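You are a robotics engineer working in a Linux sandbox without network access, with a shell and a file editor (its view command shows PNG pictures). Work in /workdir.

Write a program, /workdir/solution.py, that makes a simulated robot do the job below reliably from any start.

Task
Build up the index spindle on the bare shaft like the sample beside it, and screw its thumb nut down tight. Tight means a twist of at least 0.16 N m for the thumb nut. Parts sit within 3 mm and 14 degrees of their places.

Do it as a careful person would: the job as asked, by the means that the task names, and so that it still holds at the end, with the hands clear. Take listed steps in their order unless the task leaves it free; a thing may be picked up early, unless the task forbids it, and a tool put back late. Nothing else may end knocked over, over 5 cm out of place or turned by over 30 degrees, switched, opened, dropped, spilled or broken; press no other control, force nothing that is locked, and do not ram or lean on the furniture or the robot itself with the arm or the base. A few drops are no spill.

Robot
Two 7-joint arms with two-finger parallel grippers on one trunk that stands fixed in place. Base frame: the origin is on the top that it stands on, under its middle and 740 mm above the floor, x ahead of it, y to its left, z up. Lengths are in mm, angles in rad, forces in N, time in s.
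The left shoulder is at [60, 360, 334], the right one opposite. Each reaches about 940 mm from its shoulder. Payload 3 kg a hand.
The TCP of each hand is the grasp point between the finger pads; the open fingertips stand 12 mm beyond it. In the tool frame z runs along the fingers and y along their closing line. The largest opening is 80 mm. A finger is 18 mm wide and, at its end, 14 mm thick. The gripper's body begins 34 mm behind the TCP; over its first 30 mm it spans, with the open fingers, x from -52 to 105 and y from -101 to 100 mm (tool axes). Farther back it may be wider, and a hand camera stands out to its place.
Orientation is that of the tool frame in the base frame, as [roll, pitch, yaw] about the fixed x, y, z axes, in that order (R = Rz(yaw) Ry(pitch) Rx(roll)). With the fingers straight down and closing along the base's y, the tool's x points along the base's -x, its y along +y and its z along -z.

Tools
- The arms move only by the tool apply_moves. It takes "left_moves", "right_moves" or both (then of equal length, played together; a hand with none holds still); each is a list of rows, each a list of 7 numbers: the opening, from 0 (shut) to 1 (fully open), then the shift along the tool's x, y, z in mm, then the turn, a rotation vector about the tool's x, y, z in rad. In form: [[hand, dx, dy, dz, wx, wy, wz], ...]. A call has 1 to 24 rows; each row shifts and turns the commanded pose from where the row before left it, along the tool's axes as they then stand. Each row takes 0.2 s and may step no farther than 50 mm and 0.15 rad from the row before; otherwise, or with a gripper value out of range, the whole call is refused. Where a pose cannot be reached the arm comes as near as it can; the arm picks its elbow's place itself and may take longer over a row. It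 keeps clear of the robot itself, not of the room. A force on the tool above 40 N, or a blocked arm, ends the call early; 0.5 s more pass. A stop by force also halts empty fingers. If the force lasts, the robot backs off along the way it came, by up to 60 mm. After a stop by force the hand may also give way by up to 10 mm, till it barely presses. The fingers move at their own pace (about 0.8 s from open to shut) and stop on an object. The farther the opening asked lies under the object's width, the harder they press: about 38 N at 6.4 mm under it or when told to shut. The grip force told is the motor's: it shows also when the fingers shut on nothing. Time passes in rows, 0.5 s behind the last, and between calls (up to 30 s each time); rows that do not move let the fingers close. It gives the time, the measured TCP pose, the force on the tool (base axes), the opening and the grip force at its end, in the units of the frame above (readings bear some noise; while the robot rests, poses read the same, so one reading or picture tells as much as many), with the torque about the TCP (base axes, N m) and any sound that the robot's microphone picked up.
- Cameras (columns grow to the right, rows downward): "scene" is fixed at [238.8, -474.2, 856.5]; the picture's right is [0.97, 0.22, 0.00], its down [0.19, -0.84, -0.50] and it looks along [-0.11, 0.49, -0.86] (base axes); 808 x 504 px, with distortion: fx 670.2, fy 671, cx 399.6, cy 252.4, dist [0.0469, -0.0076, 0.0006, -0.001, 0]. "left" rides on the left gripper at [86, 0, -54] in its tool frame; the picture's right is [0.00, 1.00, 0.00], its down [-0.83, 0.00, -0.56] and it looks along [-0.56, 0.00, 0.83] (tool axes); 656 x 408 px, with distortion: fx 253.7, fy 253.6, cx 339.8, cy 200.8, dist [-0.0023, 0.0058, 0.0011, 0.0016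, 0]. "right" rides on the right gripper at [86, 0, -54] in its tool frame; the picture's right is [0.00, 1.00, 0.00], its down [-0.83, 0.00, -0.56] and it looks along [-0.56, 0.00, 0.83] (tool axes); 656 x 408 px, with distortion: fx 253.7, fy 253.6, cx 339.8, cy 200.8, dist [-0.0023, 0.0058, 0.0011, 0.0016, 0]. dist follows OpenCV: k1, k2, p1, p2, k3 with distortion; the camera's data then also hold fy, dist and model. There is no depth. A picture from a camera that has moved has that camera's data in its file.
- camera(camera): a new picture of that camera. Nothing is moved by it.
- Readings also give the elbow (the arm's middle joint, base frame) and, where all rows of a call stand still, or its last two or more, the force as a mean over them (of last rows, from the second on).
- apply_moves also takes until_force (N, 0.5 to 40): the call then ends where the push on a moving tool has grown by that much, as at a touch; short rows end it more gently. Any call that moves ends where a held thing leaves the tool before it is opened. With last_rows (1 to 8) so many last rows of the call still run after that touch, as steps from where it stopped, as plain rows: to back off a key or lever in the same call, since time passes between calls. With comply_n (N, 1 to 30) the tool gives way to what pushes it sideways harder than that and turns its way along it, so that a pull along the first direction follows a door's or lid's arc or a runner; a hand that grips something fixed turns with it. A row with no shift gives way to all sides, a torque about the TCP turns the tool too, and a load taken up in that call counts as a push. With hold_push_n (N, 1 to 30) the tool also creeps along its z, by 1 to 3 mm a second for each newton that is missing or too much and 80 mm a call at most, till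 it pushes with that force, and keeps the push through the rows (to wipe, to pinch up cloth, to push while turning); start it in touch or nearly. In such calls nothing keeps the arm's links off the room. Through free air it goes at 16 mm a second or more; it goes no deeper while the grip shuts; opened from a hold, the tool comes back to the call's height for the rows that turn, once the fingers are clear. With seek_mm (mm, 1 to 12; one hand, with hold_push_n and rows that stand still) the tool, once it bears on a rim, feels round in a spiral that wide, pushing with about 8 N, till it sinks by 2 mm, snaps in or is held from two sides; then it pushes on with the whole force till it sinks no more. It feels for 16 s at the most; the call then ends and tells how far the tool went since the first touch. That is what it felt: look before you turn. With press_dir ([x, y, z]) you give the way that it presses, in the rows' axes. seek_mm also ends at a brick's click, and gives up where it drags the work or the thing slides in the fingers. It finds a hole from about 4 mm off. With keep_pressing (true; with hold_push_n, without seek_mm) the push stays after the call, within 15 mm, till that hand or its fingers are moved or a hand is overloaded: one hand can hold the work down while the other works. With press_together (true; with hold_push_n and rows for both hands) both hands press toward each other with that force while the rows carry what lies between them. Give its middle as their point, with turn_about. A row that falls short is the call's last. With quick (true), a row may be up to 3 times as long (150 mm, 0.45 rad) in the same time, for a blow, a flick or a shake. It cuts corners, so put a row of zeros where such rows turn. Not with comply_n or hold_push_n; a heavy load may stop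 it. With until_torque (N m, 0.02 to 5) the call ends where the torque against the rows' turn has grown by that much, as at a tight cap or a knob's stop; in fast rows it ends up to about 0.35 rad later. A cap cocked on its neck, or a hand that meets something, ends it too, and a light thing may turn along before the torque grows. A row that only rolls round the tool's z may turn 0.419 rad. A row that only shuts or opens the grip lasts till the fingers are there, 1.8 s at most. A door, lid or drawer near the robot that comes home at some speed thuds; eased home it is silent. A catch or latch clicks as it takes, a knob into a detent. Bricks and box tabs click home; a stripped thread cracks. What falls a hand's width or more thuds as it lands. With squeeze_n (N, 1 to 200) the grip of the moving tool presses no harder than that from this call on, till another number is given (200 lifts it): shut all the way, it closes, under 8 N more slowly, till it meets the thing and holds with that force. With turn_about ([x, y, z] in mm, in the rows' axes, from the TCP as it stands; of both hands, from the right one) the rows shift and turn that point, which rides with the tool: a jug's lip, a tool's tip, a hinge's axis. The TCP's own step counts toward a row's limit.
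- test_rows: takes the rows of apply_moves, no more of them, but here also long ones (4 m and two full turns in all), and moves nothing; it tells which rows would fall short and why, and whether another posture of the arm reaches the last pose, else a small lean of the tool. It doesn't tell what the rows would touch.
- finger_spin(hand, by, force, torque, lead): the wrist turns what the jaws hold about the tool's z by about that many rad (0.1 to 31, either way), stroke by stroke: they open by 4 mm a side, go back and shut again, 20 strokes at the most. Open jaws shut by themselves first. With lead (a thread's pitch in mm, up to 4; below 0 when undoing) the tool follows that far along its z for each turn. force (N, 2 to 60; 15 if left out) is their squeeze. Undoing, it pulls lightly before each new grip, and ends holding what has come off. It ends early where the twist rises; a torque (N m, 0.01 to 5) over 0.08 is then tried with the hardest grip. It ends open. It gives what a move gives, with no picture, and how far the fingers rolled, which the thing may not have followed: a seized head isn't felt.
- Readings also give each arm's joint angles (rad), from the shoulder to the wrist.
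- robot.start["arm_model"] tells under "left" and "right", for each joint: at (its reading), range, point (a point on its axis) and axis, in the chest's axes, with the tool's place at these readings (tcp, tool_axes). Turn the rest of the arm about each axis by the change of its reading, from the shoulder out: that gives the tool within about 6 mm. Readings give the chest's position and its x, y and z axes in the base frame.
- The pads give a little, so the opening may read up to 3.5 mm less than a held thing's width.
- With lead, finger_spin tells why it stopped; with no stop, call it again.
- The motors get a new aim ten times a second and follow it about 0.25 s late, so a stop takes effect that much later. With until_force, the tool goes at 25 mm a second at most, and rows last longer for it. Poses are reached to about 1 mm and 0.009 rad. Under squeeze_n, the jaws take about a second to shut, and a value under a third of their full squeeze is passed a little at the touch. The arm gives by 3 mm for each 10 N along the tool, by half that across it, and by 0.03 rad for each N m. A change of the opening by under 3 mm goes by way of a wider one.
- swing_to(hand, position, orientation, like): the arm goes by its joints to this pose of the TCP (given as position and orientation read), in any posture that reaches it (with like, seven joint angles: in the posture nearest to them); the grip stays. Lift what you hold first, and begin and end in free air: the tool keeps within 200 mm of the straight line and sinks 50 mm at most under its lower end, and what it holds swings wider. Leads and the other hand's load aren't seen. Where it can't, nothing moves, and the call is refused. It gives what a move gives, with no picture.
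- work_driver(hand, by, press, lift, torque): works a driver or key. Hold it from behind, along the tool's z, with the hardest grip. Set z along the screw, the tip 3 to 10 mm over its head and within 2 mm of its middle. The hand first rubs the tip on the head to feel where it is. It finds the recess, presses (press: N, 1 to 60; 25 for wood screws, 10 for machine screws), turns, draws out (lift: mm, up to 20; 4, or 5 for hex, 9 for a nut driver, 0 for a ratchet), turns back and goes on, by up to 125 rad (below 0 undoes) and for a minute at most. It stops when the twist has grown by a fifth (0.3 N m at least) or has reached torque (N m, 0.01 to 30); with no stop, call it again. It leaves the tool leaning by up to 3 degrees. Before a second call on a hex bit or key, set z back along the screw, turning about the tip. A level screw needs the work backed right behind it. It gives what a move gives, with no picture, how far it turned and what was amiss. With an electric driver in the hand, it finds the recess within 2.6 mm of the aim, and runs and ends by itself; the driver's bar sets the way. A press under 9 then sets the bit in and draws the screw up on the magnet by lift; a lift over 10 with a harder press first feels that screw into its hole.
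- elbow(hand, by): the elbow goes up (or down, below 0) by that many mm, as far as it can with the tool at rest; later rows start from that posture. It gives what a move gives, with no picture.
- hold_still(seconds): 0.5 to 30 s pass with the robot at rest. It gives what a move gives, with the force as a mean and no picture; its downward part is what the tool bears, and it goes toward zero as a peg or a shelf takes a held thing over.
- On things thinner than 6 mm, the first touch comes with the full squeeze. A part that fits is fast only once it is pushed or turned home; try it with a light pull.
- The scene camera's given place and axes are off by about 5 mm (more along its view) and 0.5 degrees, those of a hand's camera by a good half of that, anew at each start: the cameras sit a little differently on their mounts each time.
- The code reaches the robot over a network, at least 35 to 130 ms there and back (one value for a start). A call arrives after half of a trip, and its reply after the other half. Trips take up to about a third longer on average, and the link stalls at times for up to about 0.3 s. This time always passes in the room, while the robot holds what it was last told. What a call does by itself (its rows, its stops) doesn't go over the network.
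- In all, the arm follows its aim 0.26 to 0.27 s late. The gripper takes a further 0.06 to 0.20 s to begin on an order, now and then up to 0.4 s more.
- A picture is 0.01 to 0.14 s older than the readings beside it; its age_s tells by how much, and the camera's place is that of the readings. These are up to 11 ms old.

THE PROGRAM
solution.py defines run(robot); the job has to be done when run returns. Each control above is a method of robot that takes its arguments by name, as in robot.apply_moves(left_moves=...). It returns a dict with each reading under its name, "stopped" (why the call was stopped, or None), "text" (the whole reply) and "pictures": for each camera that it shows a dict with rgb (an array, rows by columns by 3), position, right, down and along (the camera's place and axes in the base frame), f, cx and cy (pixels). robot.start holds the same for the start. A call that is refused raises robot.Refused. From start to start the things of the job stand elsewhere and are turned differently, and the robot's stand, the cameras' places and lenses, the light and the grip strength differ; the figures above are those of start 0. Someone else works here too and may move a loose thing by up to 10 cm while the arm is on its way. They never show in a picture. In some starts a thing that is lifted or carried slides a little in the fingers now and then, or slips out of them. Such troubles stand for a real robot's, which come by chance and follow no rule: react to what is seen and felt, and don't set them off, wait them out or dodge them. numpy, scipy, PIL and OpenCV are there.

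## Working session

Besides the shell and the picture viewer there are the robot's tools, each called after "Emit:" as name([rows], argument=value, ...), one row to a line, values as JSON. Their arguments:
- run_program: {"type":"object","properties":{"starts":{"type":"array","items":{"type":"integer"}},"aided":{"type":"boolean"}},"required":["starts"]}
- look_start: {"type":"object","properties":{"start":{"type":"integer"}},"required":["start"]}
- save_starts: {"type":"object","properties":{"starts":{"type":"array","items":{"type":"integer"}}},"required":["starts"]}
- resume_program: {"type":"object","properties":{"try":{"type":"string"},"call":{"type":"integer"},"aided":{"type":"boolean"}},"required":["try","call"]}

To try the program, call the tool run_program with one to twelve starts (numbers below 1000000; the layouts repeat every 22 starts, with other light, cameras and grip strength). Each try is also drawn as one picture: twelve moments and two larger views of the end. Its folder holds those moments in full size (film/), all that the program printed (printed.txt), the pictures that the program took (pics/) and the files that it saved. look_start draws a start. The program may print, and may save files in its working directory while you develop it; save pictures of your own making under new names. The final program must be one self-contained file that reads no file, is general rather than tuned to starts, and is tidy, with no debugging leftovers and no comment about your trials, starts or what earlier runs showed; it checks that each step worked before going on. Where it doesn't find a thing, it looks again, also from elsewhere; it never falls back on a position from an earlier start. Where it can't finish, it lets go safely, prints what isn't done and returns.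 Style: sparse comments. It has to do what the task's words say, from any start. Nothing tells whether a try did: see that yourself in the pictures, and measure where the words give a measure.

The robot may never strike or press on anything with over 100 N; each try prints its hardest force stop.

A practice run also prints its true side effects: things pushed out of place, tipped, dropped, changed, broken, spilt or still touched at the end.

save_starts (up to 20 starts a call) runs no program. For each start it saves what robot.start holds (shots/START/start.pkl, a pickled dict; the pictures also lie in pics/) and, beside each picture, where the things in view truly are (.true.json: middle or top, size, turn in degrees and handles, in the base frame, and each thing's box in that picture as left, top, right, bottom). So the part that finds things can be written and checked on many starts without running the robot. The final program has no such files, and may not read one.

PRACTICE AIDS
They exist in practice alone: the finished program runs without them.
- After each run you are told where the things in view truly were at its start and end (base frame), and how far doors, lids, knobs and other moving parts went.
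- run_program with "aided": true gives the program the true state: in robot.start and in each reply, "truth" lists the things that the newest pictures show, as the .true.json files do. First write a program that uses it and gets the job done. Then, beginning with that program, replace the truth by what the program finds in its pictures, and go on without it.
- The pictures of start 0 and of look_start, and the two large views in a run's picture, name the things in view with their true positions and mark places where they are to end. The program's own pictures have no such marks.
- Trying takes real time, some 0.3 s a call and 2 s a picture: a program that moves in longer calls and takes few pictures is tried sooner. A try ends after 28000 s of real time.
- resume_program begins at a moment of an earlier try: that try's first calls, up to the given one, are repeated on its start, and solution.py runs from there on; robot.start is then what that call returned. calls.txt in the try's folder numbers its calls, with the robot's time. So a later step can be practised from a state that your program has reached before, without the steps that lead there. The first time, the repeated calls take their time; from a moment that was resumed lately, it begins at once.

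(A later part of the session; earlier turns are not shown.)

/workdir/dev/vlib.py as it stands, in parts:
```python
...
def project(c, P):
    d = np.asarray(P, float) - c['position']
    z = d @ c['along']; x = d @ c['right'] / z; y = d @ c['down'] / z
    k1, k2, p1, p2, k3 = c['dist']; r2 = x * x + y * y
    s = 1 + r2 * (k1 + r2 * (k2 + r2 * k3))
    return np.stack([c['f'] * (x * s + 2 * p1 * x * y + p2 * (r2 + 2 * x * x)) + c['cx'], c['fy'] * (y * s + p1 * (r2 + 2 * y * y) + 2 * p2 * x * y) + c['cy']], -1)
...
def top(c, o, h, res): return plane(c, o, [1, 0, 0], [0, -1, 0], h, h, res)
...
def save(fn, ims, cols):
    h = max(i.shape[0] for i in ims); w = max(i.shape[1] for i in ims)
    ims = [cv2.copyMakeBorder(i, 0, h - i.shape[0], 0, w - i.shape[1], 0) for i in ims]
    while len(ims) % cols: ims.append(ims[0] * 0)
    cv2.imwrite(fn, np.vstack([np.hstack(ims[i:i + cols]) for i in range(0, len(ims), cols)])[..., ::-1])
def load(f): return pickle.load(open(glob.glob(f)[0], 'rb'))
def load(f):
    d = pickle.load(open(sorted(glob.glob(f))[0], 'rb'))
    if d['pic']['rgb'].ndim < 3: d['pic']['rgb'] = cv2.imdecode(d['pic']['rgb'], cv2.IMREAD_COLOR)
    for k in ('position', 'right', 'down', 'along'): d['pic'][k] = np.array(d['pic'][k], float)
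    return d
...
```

View /tmp/a.png

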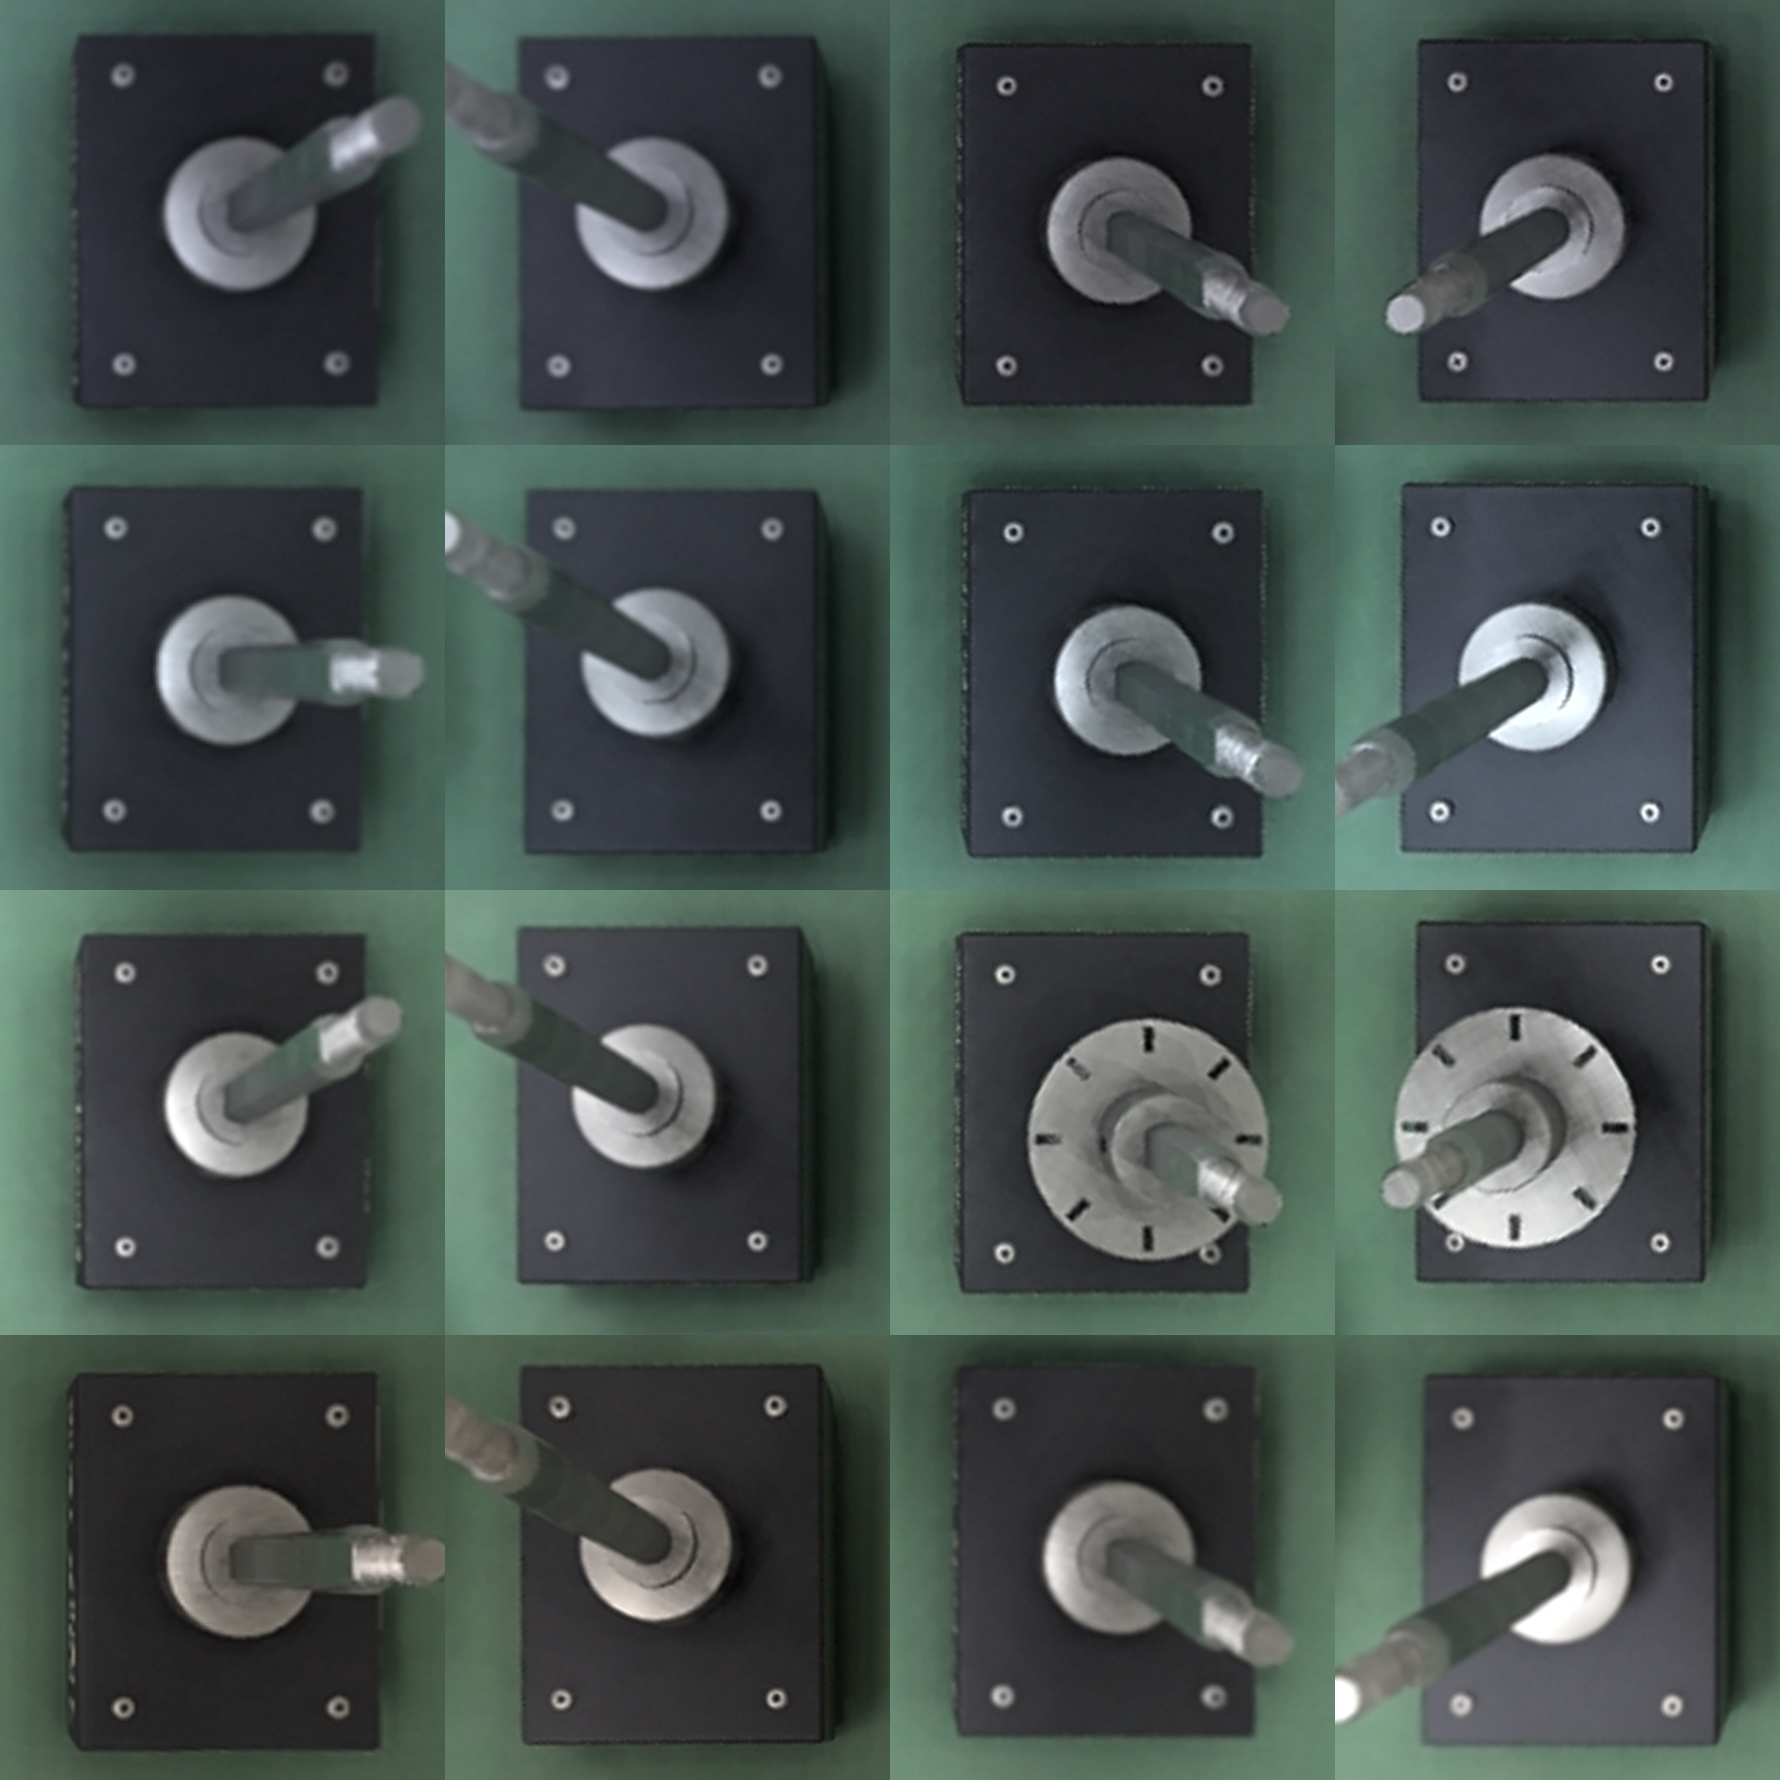

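```bash
cd /workdir/dev; cat > v_cal.py <<'E'
from vlib import *
from scipy.optimize import least_squares
from scipy.spatial.transform import Rotation
import sys, os
def corr(c, m):
    R = np.stack([c['right'], c['down'], c['along']], 1); R2 = R @ Rotation.from_rotvec(m[3:]).as_matrix()
    return dict(c, position=c['position'] + R @ m[:3], right=R2[:, 0], down=R2[:, 1], along=R2[:, 2])
SG = np.array([[1, 1], [1, -1], [-1, -1], [-1, 1]])
def screws(c, b, reach):
    res = .4; H = 64
    g = top(c, [b[0], b[1], 20.5], H, res).astype(np.float32).mean(2); n = g.shape[0] // 2
    y, x = np.mgrid[-15:16, -15:16] * res; r = np.hypot(x, y)
    t = (np.exp(-((r - 2) / 1.3) ** 2)).astype(np.float32)
    s = cv2.matchTemplate(cv2.copyMakeBorder(g, 15, 15, 15, 15, cv2.BORDER_REPLICATE), t, cv2.TM_CCOEFF_NORMED)
    k = int(reach / res); ctr = np.round(n + SG * [28.5, -38.5] / res).astype(int)
    sd = cv2.dilate(s, np.ones((5, 5)))
    tot = sum(sd[v - k:v + k + 1, u - k:u + k + 1] for u, v in ctr); dv, du = np.array(np.unravel_index(tot.argmax(), tot.shape)) - k
    out = []
    for i, (u, v) in enumerate(ctr + [du, dv]):
        w = s[v - 5:v + 6, u - 5:u + 6]; a, e = np.unravel_index(w.argmax(), w.shape); v, u = v - 5 + a, u - 5 + e
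        if s[v, u] < .75: continue
        fu = u + .5 * (s[v, u - 1] - s[v, u + 1]) / (s[v, u - 1] - 2 * s[v, u] + s[v, u + 1]); fv = v + .5 * (s[v - 1, u] - s[v + 1, u]) / (s[v - 1, u] - 2 * s[v, u] + s[v + 1, u])
        out.append((i, project(c, [b[0] + (fu - n) * res, b[1] - (fv - n) * res, 20.5]), s[v, u]))
    return out
def pts(b, g):
    c, s = np.cos(b[2]), np.sin(b[2]); xy = (SG * g[:2]) @ np.array([[c, s], [-s, c]]) + b[:2]
    return np.c_[xy, np.full(4, g[2])]
if __name__ == '__main__':
  for run in ['013_start1', '013_start2'] + ['018_start%d' % s for s in (3, 5, 6, 18, 20, 21)]:
    obs = []
    for f in sorted(glob.glob(f'../runs/{run}/p0*pkl')):
        tag = f.split('_')[-1][:-4]
        if tag not in ('calleft', 'calright', 'near', 'after', 'over', 'survey'): continue
        d = load(f); b = d['T']['base']['centre']
        obs += [(d['cam'], d['pic'], i, px, f, sc) for i, px, sc in screws(d['pic'], b, 8)]
    def res(x, free):
        g = x[15:18] if free else np.array([28.5, 38.5, 20.5]); P = pts(x[:3], g); m = {'left': x[3:9], 'right': x[9:15]}
        r = [project(corr(c, m[h]), P[i]) - px for h, c, i, px, f, sc in obs]
        return np.r_[np.ravel(r), .2 * x[3:15] / np.tile([3, 3, 3, .006, .006, .006], 2), 1e-3 * (x[15:] - [28.5, 38.5, 20.5])]
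    x0 = np.r_[b[:2], 0, np.zeros(12), 28.5, 38.5, 20.5]
    s = least_squares(res, x0, args=(True,), loss='soft_l1', f_scale=.3, x_scale='jac'); x = s.x
    e = np.linalg.norm(s.fun[:2 * len(obs)].reshape(-1, 2), axis=1)
    print(run, len(obs), 'base', x[:2], '%.2f' % np.degrees(x[2]), 'geom', x[15:], 'L', x[3:6], np.degrees(x[6:9]), 'R', x[9:12], np.degrees(x[12:15]), 'err', np.percentile(e, [50, 90, 100]))
    pickle.dump(dict(base=x[:3], left=x[3:9], right=x[9:15]), open(f'../runs/{run}/cal.pk', 'wb'))
E
time python3 v_cal.py
```

```text
013_start1 75 base [154.24  -0.65] -0.02 geom [28.05 38.01 22.22] L [-0.52 -0.91  5.91] [0.09 0.11 0.3 ] R [-0.39 -0.52 -2.33] [ 0.18 -0.26 -0.33] err [0.29 0.53 0.8 ]
013_start2 87 base [154.78  49.37] -0.19 geom [28.14 38.13 22.98] L [-1.56  0.59 -2.11] [-0.07 -0.01  0.12] R [1.72 1.75 3.55] [ 0.14 -0.2   0.14] err [0.36 0.65 1.29]
018_start3 94 base [155.53  99.68] -0.09 geom [28.05 38.07 22.69] L [-0.15  0.61 -3.88] [-0.2   0.13  0.13] R [ 1.27 -0.62  1.95] [ 0.01 -0.43  0.33] err [0.27 0.97 1.81]
018_start5 56 base [154.89  -0.1 ] -0.08 geom [28.05 38.04 23.33] L [ 1.72 -0.8  -1.87] [ 0.08 -0.14 -0.09] R [ 1.05  1.83 -2.42] [-0.03 -0.23 -0.32] err [0.22 0.46 0.69]
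018_start6 83 base [154.65 100.42] 0.05 geom [28.   38.03 24.41] L [ 0.69  2.2  -6.21] [-0.05  0.22 -0.14] R [ -0.24   0.1  -10.15] [-0.07  0.21  0.1 ] err [0.19 0.49 0.86]
018_start18 68 base [155.43  -0.74] -0.01 geom [28.06 38.11 23.86] L [-1.48  2.67  0.83] [-0.12  0.06 -0.24] R [1.22 0.51 3.66] [ 0.13 -0.08  0.16] err [0.32 0.68 1.07]
018_start20 61 base [154.19  99.66] -0.03 geom [28.04 38.03 24.03] L [-1.8   2.27  1.66] [ 0.01  0.25 -0.39] R [-0.5   1.18  4.84] [-0.09 -0.03  0.19] err [0.23 0.69 1.08]
018_start21 54 base [154.24  99.56] -0.02 geom [28.06 38.06 23.22] L [ 0.36 -0.59  3.58] [ 0.23 -0.08 -0.01] R [ 0.13  0.8  -2.2 ] [-0.11 -0.06 -0.3 ] err [0.3  0.67 0.95]
real	0m26.592s
user	0m22.517s
sys	0m3.636s
```

```bash
cd /workdir/dev; cat > v_cal2.py <<'E'
from v_cal import *
for run in ['013_start1', '013_start2'] + ['018_start%d' % s for s in (3, 5, 6, 18, 20, 21)]:
    allobs = []
    for f in sorted(glob.glob(f'../runs/{run}/p0*pkl')):
        tag = f.split('_')[-1][:-4]
        if tag not in ('calleft', 'calright', 'near', 'after', 'over', 'survey'): continue
        d = load(f); b = d['T']['base']['centre']
        allobs += [(d['cam'], d['pic'], i, px, f, sc) for i, px, sc in screws(d['pic'], b, 8)]
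    out = {}
    for hand in ('left', 'right'):
        obs = [o for o in allobs if o[0] == hand]
        if len(obs) < 8: continue
        def res(x, free):
            P = pts(x[:3], np.array([28, 38, x[9] if free else 23.]))
            r = [project(corr(c, x[3:9]), P[i]) - px for h, c, i, px, f, sc in obs]
            return np.r_[np.ravel(r), .2 * x[3:9] / [2, 2, 4, .004, .004, .004], 1e-3 * (x[9] - 23)]
        for free in (True, False):
            s = least_squares(res, np.r_[b[:2], 0, np.zeros(6), 23], args=(free,), loss='soft_l1', f_scale=.3, x_scale='jac'); x = s.x
            r = s.fun[:2 * len(obs)].reshape(-1, 2); e = np.linalg.norm(r, axis=1)
            fs = np.array([o[4] for o in obs]); mean = np.array([r[fs == f].mean(0) for f in fs])
            print(run, hand, len(obs), 'base', x[:2], '%.2f' % np.degrees(x[2]), 'z %.1f' % x[9], x[3:6], np.degrees(x[6:9]), 'err', np.percentile(e, [50, 90, 100]), 'within', np.percentile(np.linalg.norm(r - mean, axis=1), [50, 90]))
        out[hand] = x[3:9]; out['base' + hand] = x[:3]
    pickle.dump(out, open(f'../runs/{run}/cal.pk', 'wb'))
E
time python3 v_cal2.py
```

```text
013_start1 left 40 base [154.13  -0.62] -0.00 z 22.2 [-0.47 -1.09  6.07] [0.06 0.1  0.28] err [0.22 0.37 0.5 ] within [0.08 0.17]
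013_start1 left 40 base [154.15  -0.62] -0.00 z 23.0 [-0.48 -0.56  5.48] [0.09 0.1  0.28] err [0.21 0.39 0.48] within [0.09 0.18]
013_start1 right 35 base [154.8   -0.89] -0.02 z 23.9 [-0.88 -0.66 -3.66] [-0.01 -0.18 -0.32] err [0.16 0.33 0.35] within [0.05 0.1 ]
013_start1 right 35 base [154.72  -0.86] -0.02 z 23.0 [-0.8  -1.22 -2.97] [-0.05 -0.2  -0.32] err [0.21 0.3  0.34] within [0.05 0.1 ]
013_start2 left 32 base [154.54  49.29] -0.09 z 22.3 [-1.41  0.33 -0.88] [-0.02 -0.04  0.04] err [0.32 0.91 1.28] within [0.1  0.18]
013_start2 left 32 base [154.56  49.28] -0.09 z 23.0 [-1.44  0.8  -1.42] [ 0.01 -0.03  0.04] err [0.3  0.95 1.33] within [0.1  0.17]
013_start2 right 55 base [155.14  49.44] -0.20 z 23.8 [1.16 1.76 3.41] [ 0.09 -0.09  0.14] err [0.2  0.41 0.53] within [0.07 0.14]
013_start2 right 55 base [155.09  49.49] -0.21 z 23.0 [1.15 1.13 4.13] [ 0.02 -0.09  0.15] err [0.23 0.41 0.52] within [0.08 0.15]
018_start3 left 26 base [155.26  99.18] -0.18 z 25.7 [-0.12  2.3  -6.42] [-0.14  0.14  0.15] err [0.15 0.29 0.44] within [0.04 0.11]
018_start3 left 26 base [155.33  99.32] -0.15 z 23.0 [-0.07  1.78 -3.98] [-0.    0.13  0.11] err [0.23 0.34 0.48] within [0.04 0.1 ]
018_start3 right 68 base [155.6   99.72] -0.02 z 23.3 [ 1.11 -0.18  1.66] [ 0.06 -0.38  0.29] err [0.26 1.32 1.85] within [0.12 0.26]
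018_start3 right 68 base [155.59  99.72] -0.03 z 23.0 [ 1.12 -0.36  1.88] [ 0.04 -0.39  0.3 ] err [0.27 1.32 1.82] within [0.13 0.26]
018_start5 left 31 base [154.85   0.15] -0.13 z 23.8 [ 1.3  -1.01 -1.99] [ 0.   -0.06 -0.04] err [0.12 0.31 0.56] within [0.07 0.11]
018_start5 left 31 base [154.79   0.15] -0.12 z 23.0 [ 1.17 -1.4  -1.37] [ 0.01 -0.04 -0.04] err [0.14 0.32 0.57] within [0.08 0.12]
018_start5 right 25 base [154.99  -0.4 ] -0.01 z 23.8 [ 1.43  1.71 -2.66] [-0.1  -0.32 -0.36] err [0.16 0.23 0.25] within [0.05 0.07]
018_start5 right 25 base [154.9   -0.39] -0.01 z 23.0 [ 1.47  1.13 -2.02] [-0.15 -0.33 -0.36] err [0.14 0.29 0.41] within [0.05 0.08]
018_start6 left 17 base [155.1  100.64] -0.05 z 24.5 [ 1.04  1.84 -5.85] [-0.12  0.14 -0.05] err [0.17 0.4  0.43] within [0.07 0.08]
018_start6 left 17 base [155.16 100.73] 0.01 z 23.0 [ 1.26  1.4  -4.8 ] [-0.09  0.11 -0.13] err [0.13 0.58 0.97] within [0.05 0.12]
018_start6 right 66 base [154.54 100.39] 0.05 z 23.6 [-0.23 -0.56 -9.4 ] [-0.14  0.2   0.1 ] err [0.14 0.33 0.38] within [0.04 0.09]
018_start6 right 66 base [154.5  100.38] 0.03 z 23.0 [-0.18 -1.01 -8.97] [-0.19  0.18  0.1 ] err [0.14 0.31 0.41] within [0.04 0.1 ]
018_start18 left 32 base [155.26  -0.98] -0.17 z 24.3 [-0.78  3.3   1.11] [-0.02 -0.13 -0.12] err [0.15 0.32 0.49] within [0.06 0.11]
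018_start18 left 32 base [155.21  -0.96] -0.16 z 23.0 [-0.8   2.62  2.13] [-0.02 -0.13 -0.13] err [0.18 0.32 0.54] within [0.05 0.12]
018_start18 right 36 base [155.78  -0.3 ] -0.02 z 24.0 [ 0.13 -0.36  3.69] [-0.08  0.15  0.2 ] err [0.14 0.31 0.59] within [0.07 0.15]
018_start18 right 36 base [155.67  -0.27] -0.02 z 23.0 [ 0.08 -1.06  4.53] [-0.14  0.16  0.2 ] err [0.16 0.36 0.64] within [0.09 0.16]
018_start20 left 15 base [153.94 100.21] 0.19 z 24.6 [-1.06  1.86  2.16] [-0.07  0.06 -0.44] err [0.09 0.13 0.21] within [0.04 0.09]
018_start20 left 15 base [153.97 100.28] 0.19 z 23.0 [-0.97  1.63  3.47] [ 0.02  0.05 -0.44] err [0.12 0.21 0.26] within [0.08 0.13]
018_start20 right 46 base [154.25  99.5 ] -0.06 z 23.9 [-0.63  1.05  5.12] [-0.11 -0.03  0.2 ] err [0.19 0.32 0.47] within [0.06 0.12]
018_start20 right 46 base [154.16  99.49] -0.07 z 23.0 [-0.54  0.48  5.92] [-0.16 -0.05  0.2 ] err [0.22 0.34 0.45] within [0.05 0.11]
018_start21 left 15 base [153.99  99.72] 0.10 z 23.0 [ 0.23 -0.69  4.13] [ 0.25 -0.08  0.  ] err [0.12 0.16 0.21] within [0.1  0.16]
018_start21 left 15 base [153.99  99.72] 0.10 z 23.0 [ 0.23 -0.69  4.13] [ 0.25 -0.08  0.  ] err [0.12 0.16 0.21] within [0.1  0.16]
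018_start21 right 39 base [154.4   99.47] -0.08 z 23.7 [ 0.04  1.17 -2.29] [-0.08 -0.04 -0.27] err [0.3  0.67 0.89] within [0.1  0.16]
018_start21 right 39 base [154.36  99.46] -0.09 z 23.0 [ 0.12  0.5  -1.71] [-0.16 -0.06 -0.27] err [0.26 0.66 0.9 ] within [0.09 0.16]
real	0m14.094s
user	0m13.578s
sys	0m1.448s
```

```bash
cd /workdir/dev; sed -i 's/x\[9\] if free else 23\./x[9] if free else 23.8/; s/for free in (True, False)/for free in (False,)/' v_cal2.py; cat >> v_cal2.py <<'E'
E
sed -i 's/^        out\[hand\] = x\[3:9\]/        [print("    ", f.split("\/")[-1], r[fs == f].mean(0), [o[1]["age_s"] for o in obs if o[4] == f][0]) for f in sorted(set(fs)) if np.linalg.norm(r[fs == f].mean(0)) > .5]\n        out[hand] = x[3:9]/' v_cal2.py; python3 v_cal2.py | cut -c1-150
```

```text
013_start1 left 40 base [154.15  -0.62] -0.00 z 23.0 [-0.49 -0.06  4.85] [0.11 0.11 0.28] err [0.24 0.41 0.49] within [0.08 0.18]
013_start1 right 35 base [154.79  -0.89] -0.02 z 23.0 [-0.87 -0.71 -3.6 ] [-0.01 -0.18 -0.32] err [0.17 0.32 0.34] within [0.05 0.1 ]
013_start2 left 32 base [154.58  49.27] -0.08 z 23.0 [-1.48  1.29 -2.02] [ 0.03 -0.02  0.04] err [0.28 0.99 1.36] within [0.11 0.17]
     p013_calleft.pkl [0.87 0.69] 0.108
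     p018_pulley_over.pkl [0.96 0.41] 0.082
013_start2 right 55 base [155.14  49.44] -0.21 z 23.0 [1.15 1.74 3.44] [ 0.08 -0.09  0.14] err [0.2  0.41 0.53] within [0.07 0.14]
018_start3 left 26 base [155.31  99.28] -0.16 z 23.0 [-0.08  1.94 -4.7 ] [-0.04  0.13  0.12] err [0.2  0.31 0.47] within [0.04 0.1 ]
018_start3 right 68 base [155.63  99.72] 0.01 z 23.0 [1.09 0.23 1.19] [ 0.09 -0.37  0.26] err [0.25 1.29 1.94] within [0.12 0.27]
     p002_survey.pkl [ 0.53 -0.08] 0.101
     p004_survey.pkl [-0.7  1.1] 0.13
     p032_disc_over.pkl [1.32 0.34] 0.128
     p036_disc_after.pkl [-1.55 -0.08] 0.11
     p040_spacer_over.pkl [-0.45  0.23] 0.103
018_start5 left 31 base [154.85   0.15] -0.13 z 23.0 [ 1.3  -1.01 -2.  ] [ 0.   -0.06 -0.04] err [0.12 0.31 0.56] within [0.07 0.11]
018_start5 right 25 base [154.99  -0.4 ] -0.01 z 23.0 [ 1.43  1.7  -2.64] [-0.1  -0.32 -0.36] err [0.16 0.23 0.25] within [0.05 0.07]
018_start6 left 17 base [155.12 100.69] -0.04 z 23.0 [ 1.19  1.59 -5.38] [-0.12  0.12 -0.08] err [0.14 0.44 0.57] within [0.07 0.08]
     p060_nut_over.pkl [-0.34 -0.39] 0.038
018_start6 right 66 base [154.55 100.39] 0.05 z 23.0 [-0.25 -0.38 -9.57] [-0.12  0.2   0.09] err [0.15 0.35 0.37] within [0.05 0.1 ]
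018_start18 left 32 base [155.23  -0.97] -0.17 z 23.0 [-0.79  3.03  1.51] [-0.02 -0.13 -0.13] err [0.14 0.3  0.51] within [0.05 0.11]
018_start18 right 36 base [155.75  -0.3 ] -0.02 z 23.0 [ 0.12 -0.52  3.88] [-0.09  0.15  0.2 ] err [0.13 0.32 0.6 ] within [0.08 0.14]
018_start20 left 15 base [153.96 100.24] 0.19 z 23.0 [-1.02  1.75  2.82] [-0.02  0.05 -0.44] err [0.09 0.16 0.2 ] within [0.07 0.11]
018_start20 right 46 base [154.24  99.5 ] -0.07 z 23.0 [-0.62  0.97  5.23] [-0.12 -0.03  0.2 ] err [0.19 0.32 0.47] within [0.06 0.12]
018_start21 left 15 base [153.97  99.69] 0.09 z 23.0 [ 0.2  -0.58  3.48] [ 0.2  -0.07  0.  ] err [0.12 0.19 0.25] within [0.11 0.14]
018_start21 right 39 base [154.41  99.47] -0.08 z 23.0 [ 0.03  1.26 -2.37] [-0.07 -0.03 -0.27] err [0.29 0.68 0.89] within [0.09 0.16]
     p007_calright.pkl [ 0.5  -0.45] 0.107
     p015_pulley_near.pkl [-0.09  0.77] 0.12
     p018_pulley_after.pkl [0.51 0.1 ] 0.109
```

```bash
cd /workdir/dev; cat >> vlib.py <<'E'
RUNS = ['013_start1', '013_start2'] + ['018_start%d' % s for s in (3, 5, 6, 18, 20, 21)]
HEIGHT = dict(pulley=20, disc=14, spacer=14, flag=14, nut=14)
def true(d, name):
    t = d['T'][name]; c = np.array(t['centre'], float); a = np.radians(t['yaw'] - 90)
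    if name == 'flag': c[:2] += 8 * np.array([np.cos(a), np.sin(a)])
    c[2] -= HEIGHT[name] / 2
    return c, a
def crop(im, c, h, k):
    M = np.array([[1 / k, 0, c[0] - h], [0, 1 / k, c[1] - h]])
    return cv2.warpAffine(im, M, (int(2 * h * k),) * 2, flags=cv2.INTER_CUBIC | cv2.WARP_INVERSE_MAP)
E
python3 - <<'E'
from vlib import *
ims=[]
for name in HEIGHT:
  fs=sorted(glob.glob(f'../runs/01[38]*/p*{name}_shut.pkl'))
  ds=[load(f) for f in fs]
  ds.sort(key=lambda d:-cv2.Laplacian(cv2.GaussianBlur(d['pic']['rgb'][250:,250:430].mean(2),(0,0),.6),cv2.CV_64F).var())
  for d in ds[:3]+ds[-1:]:
    ims.append(crop(d['pic']['rgb'],(340,295),80,2.8))
save('/tmp/a.png',ims[:12],4);save('/tmp/b.png',ims[12:],4)
E
```

```text
(no output)
```

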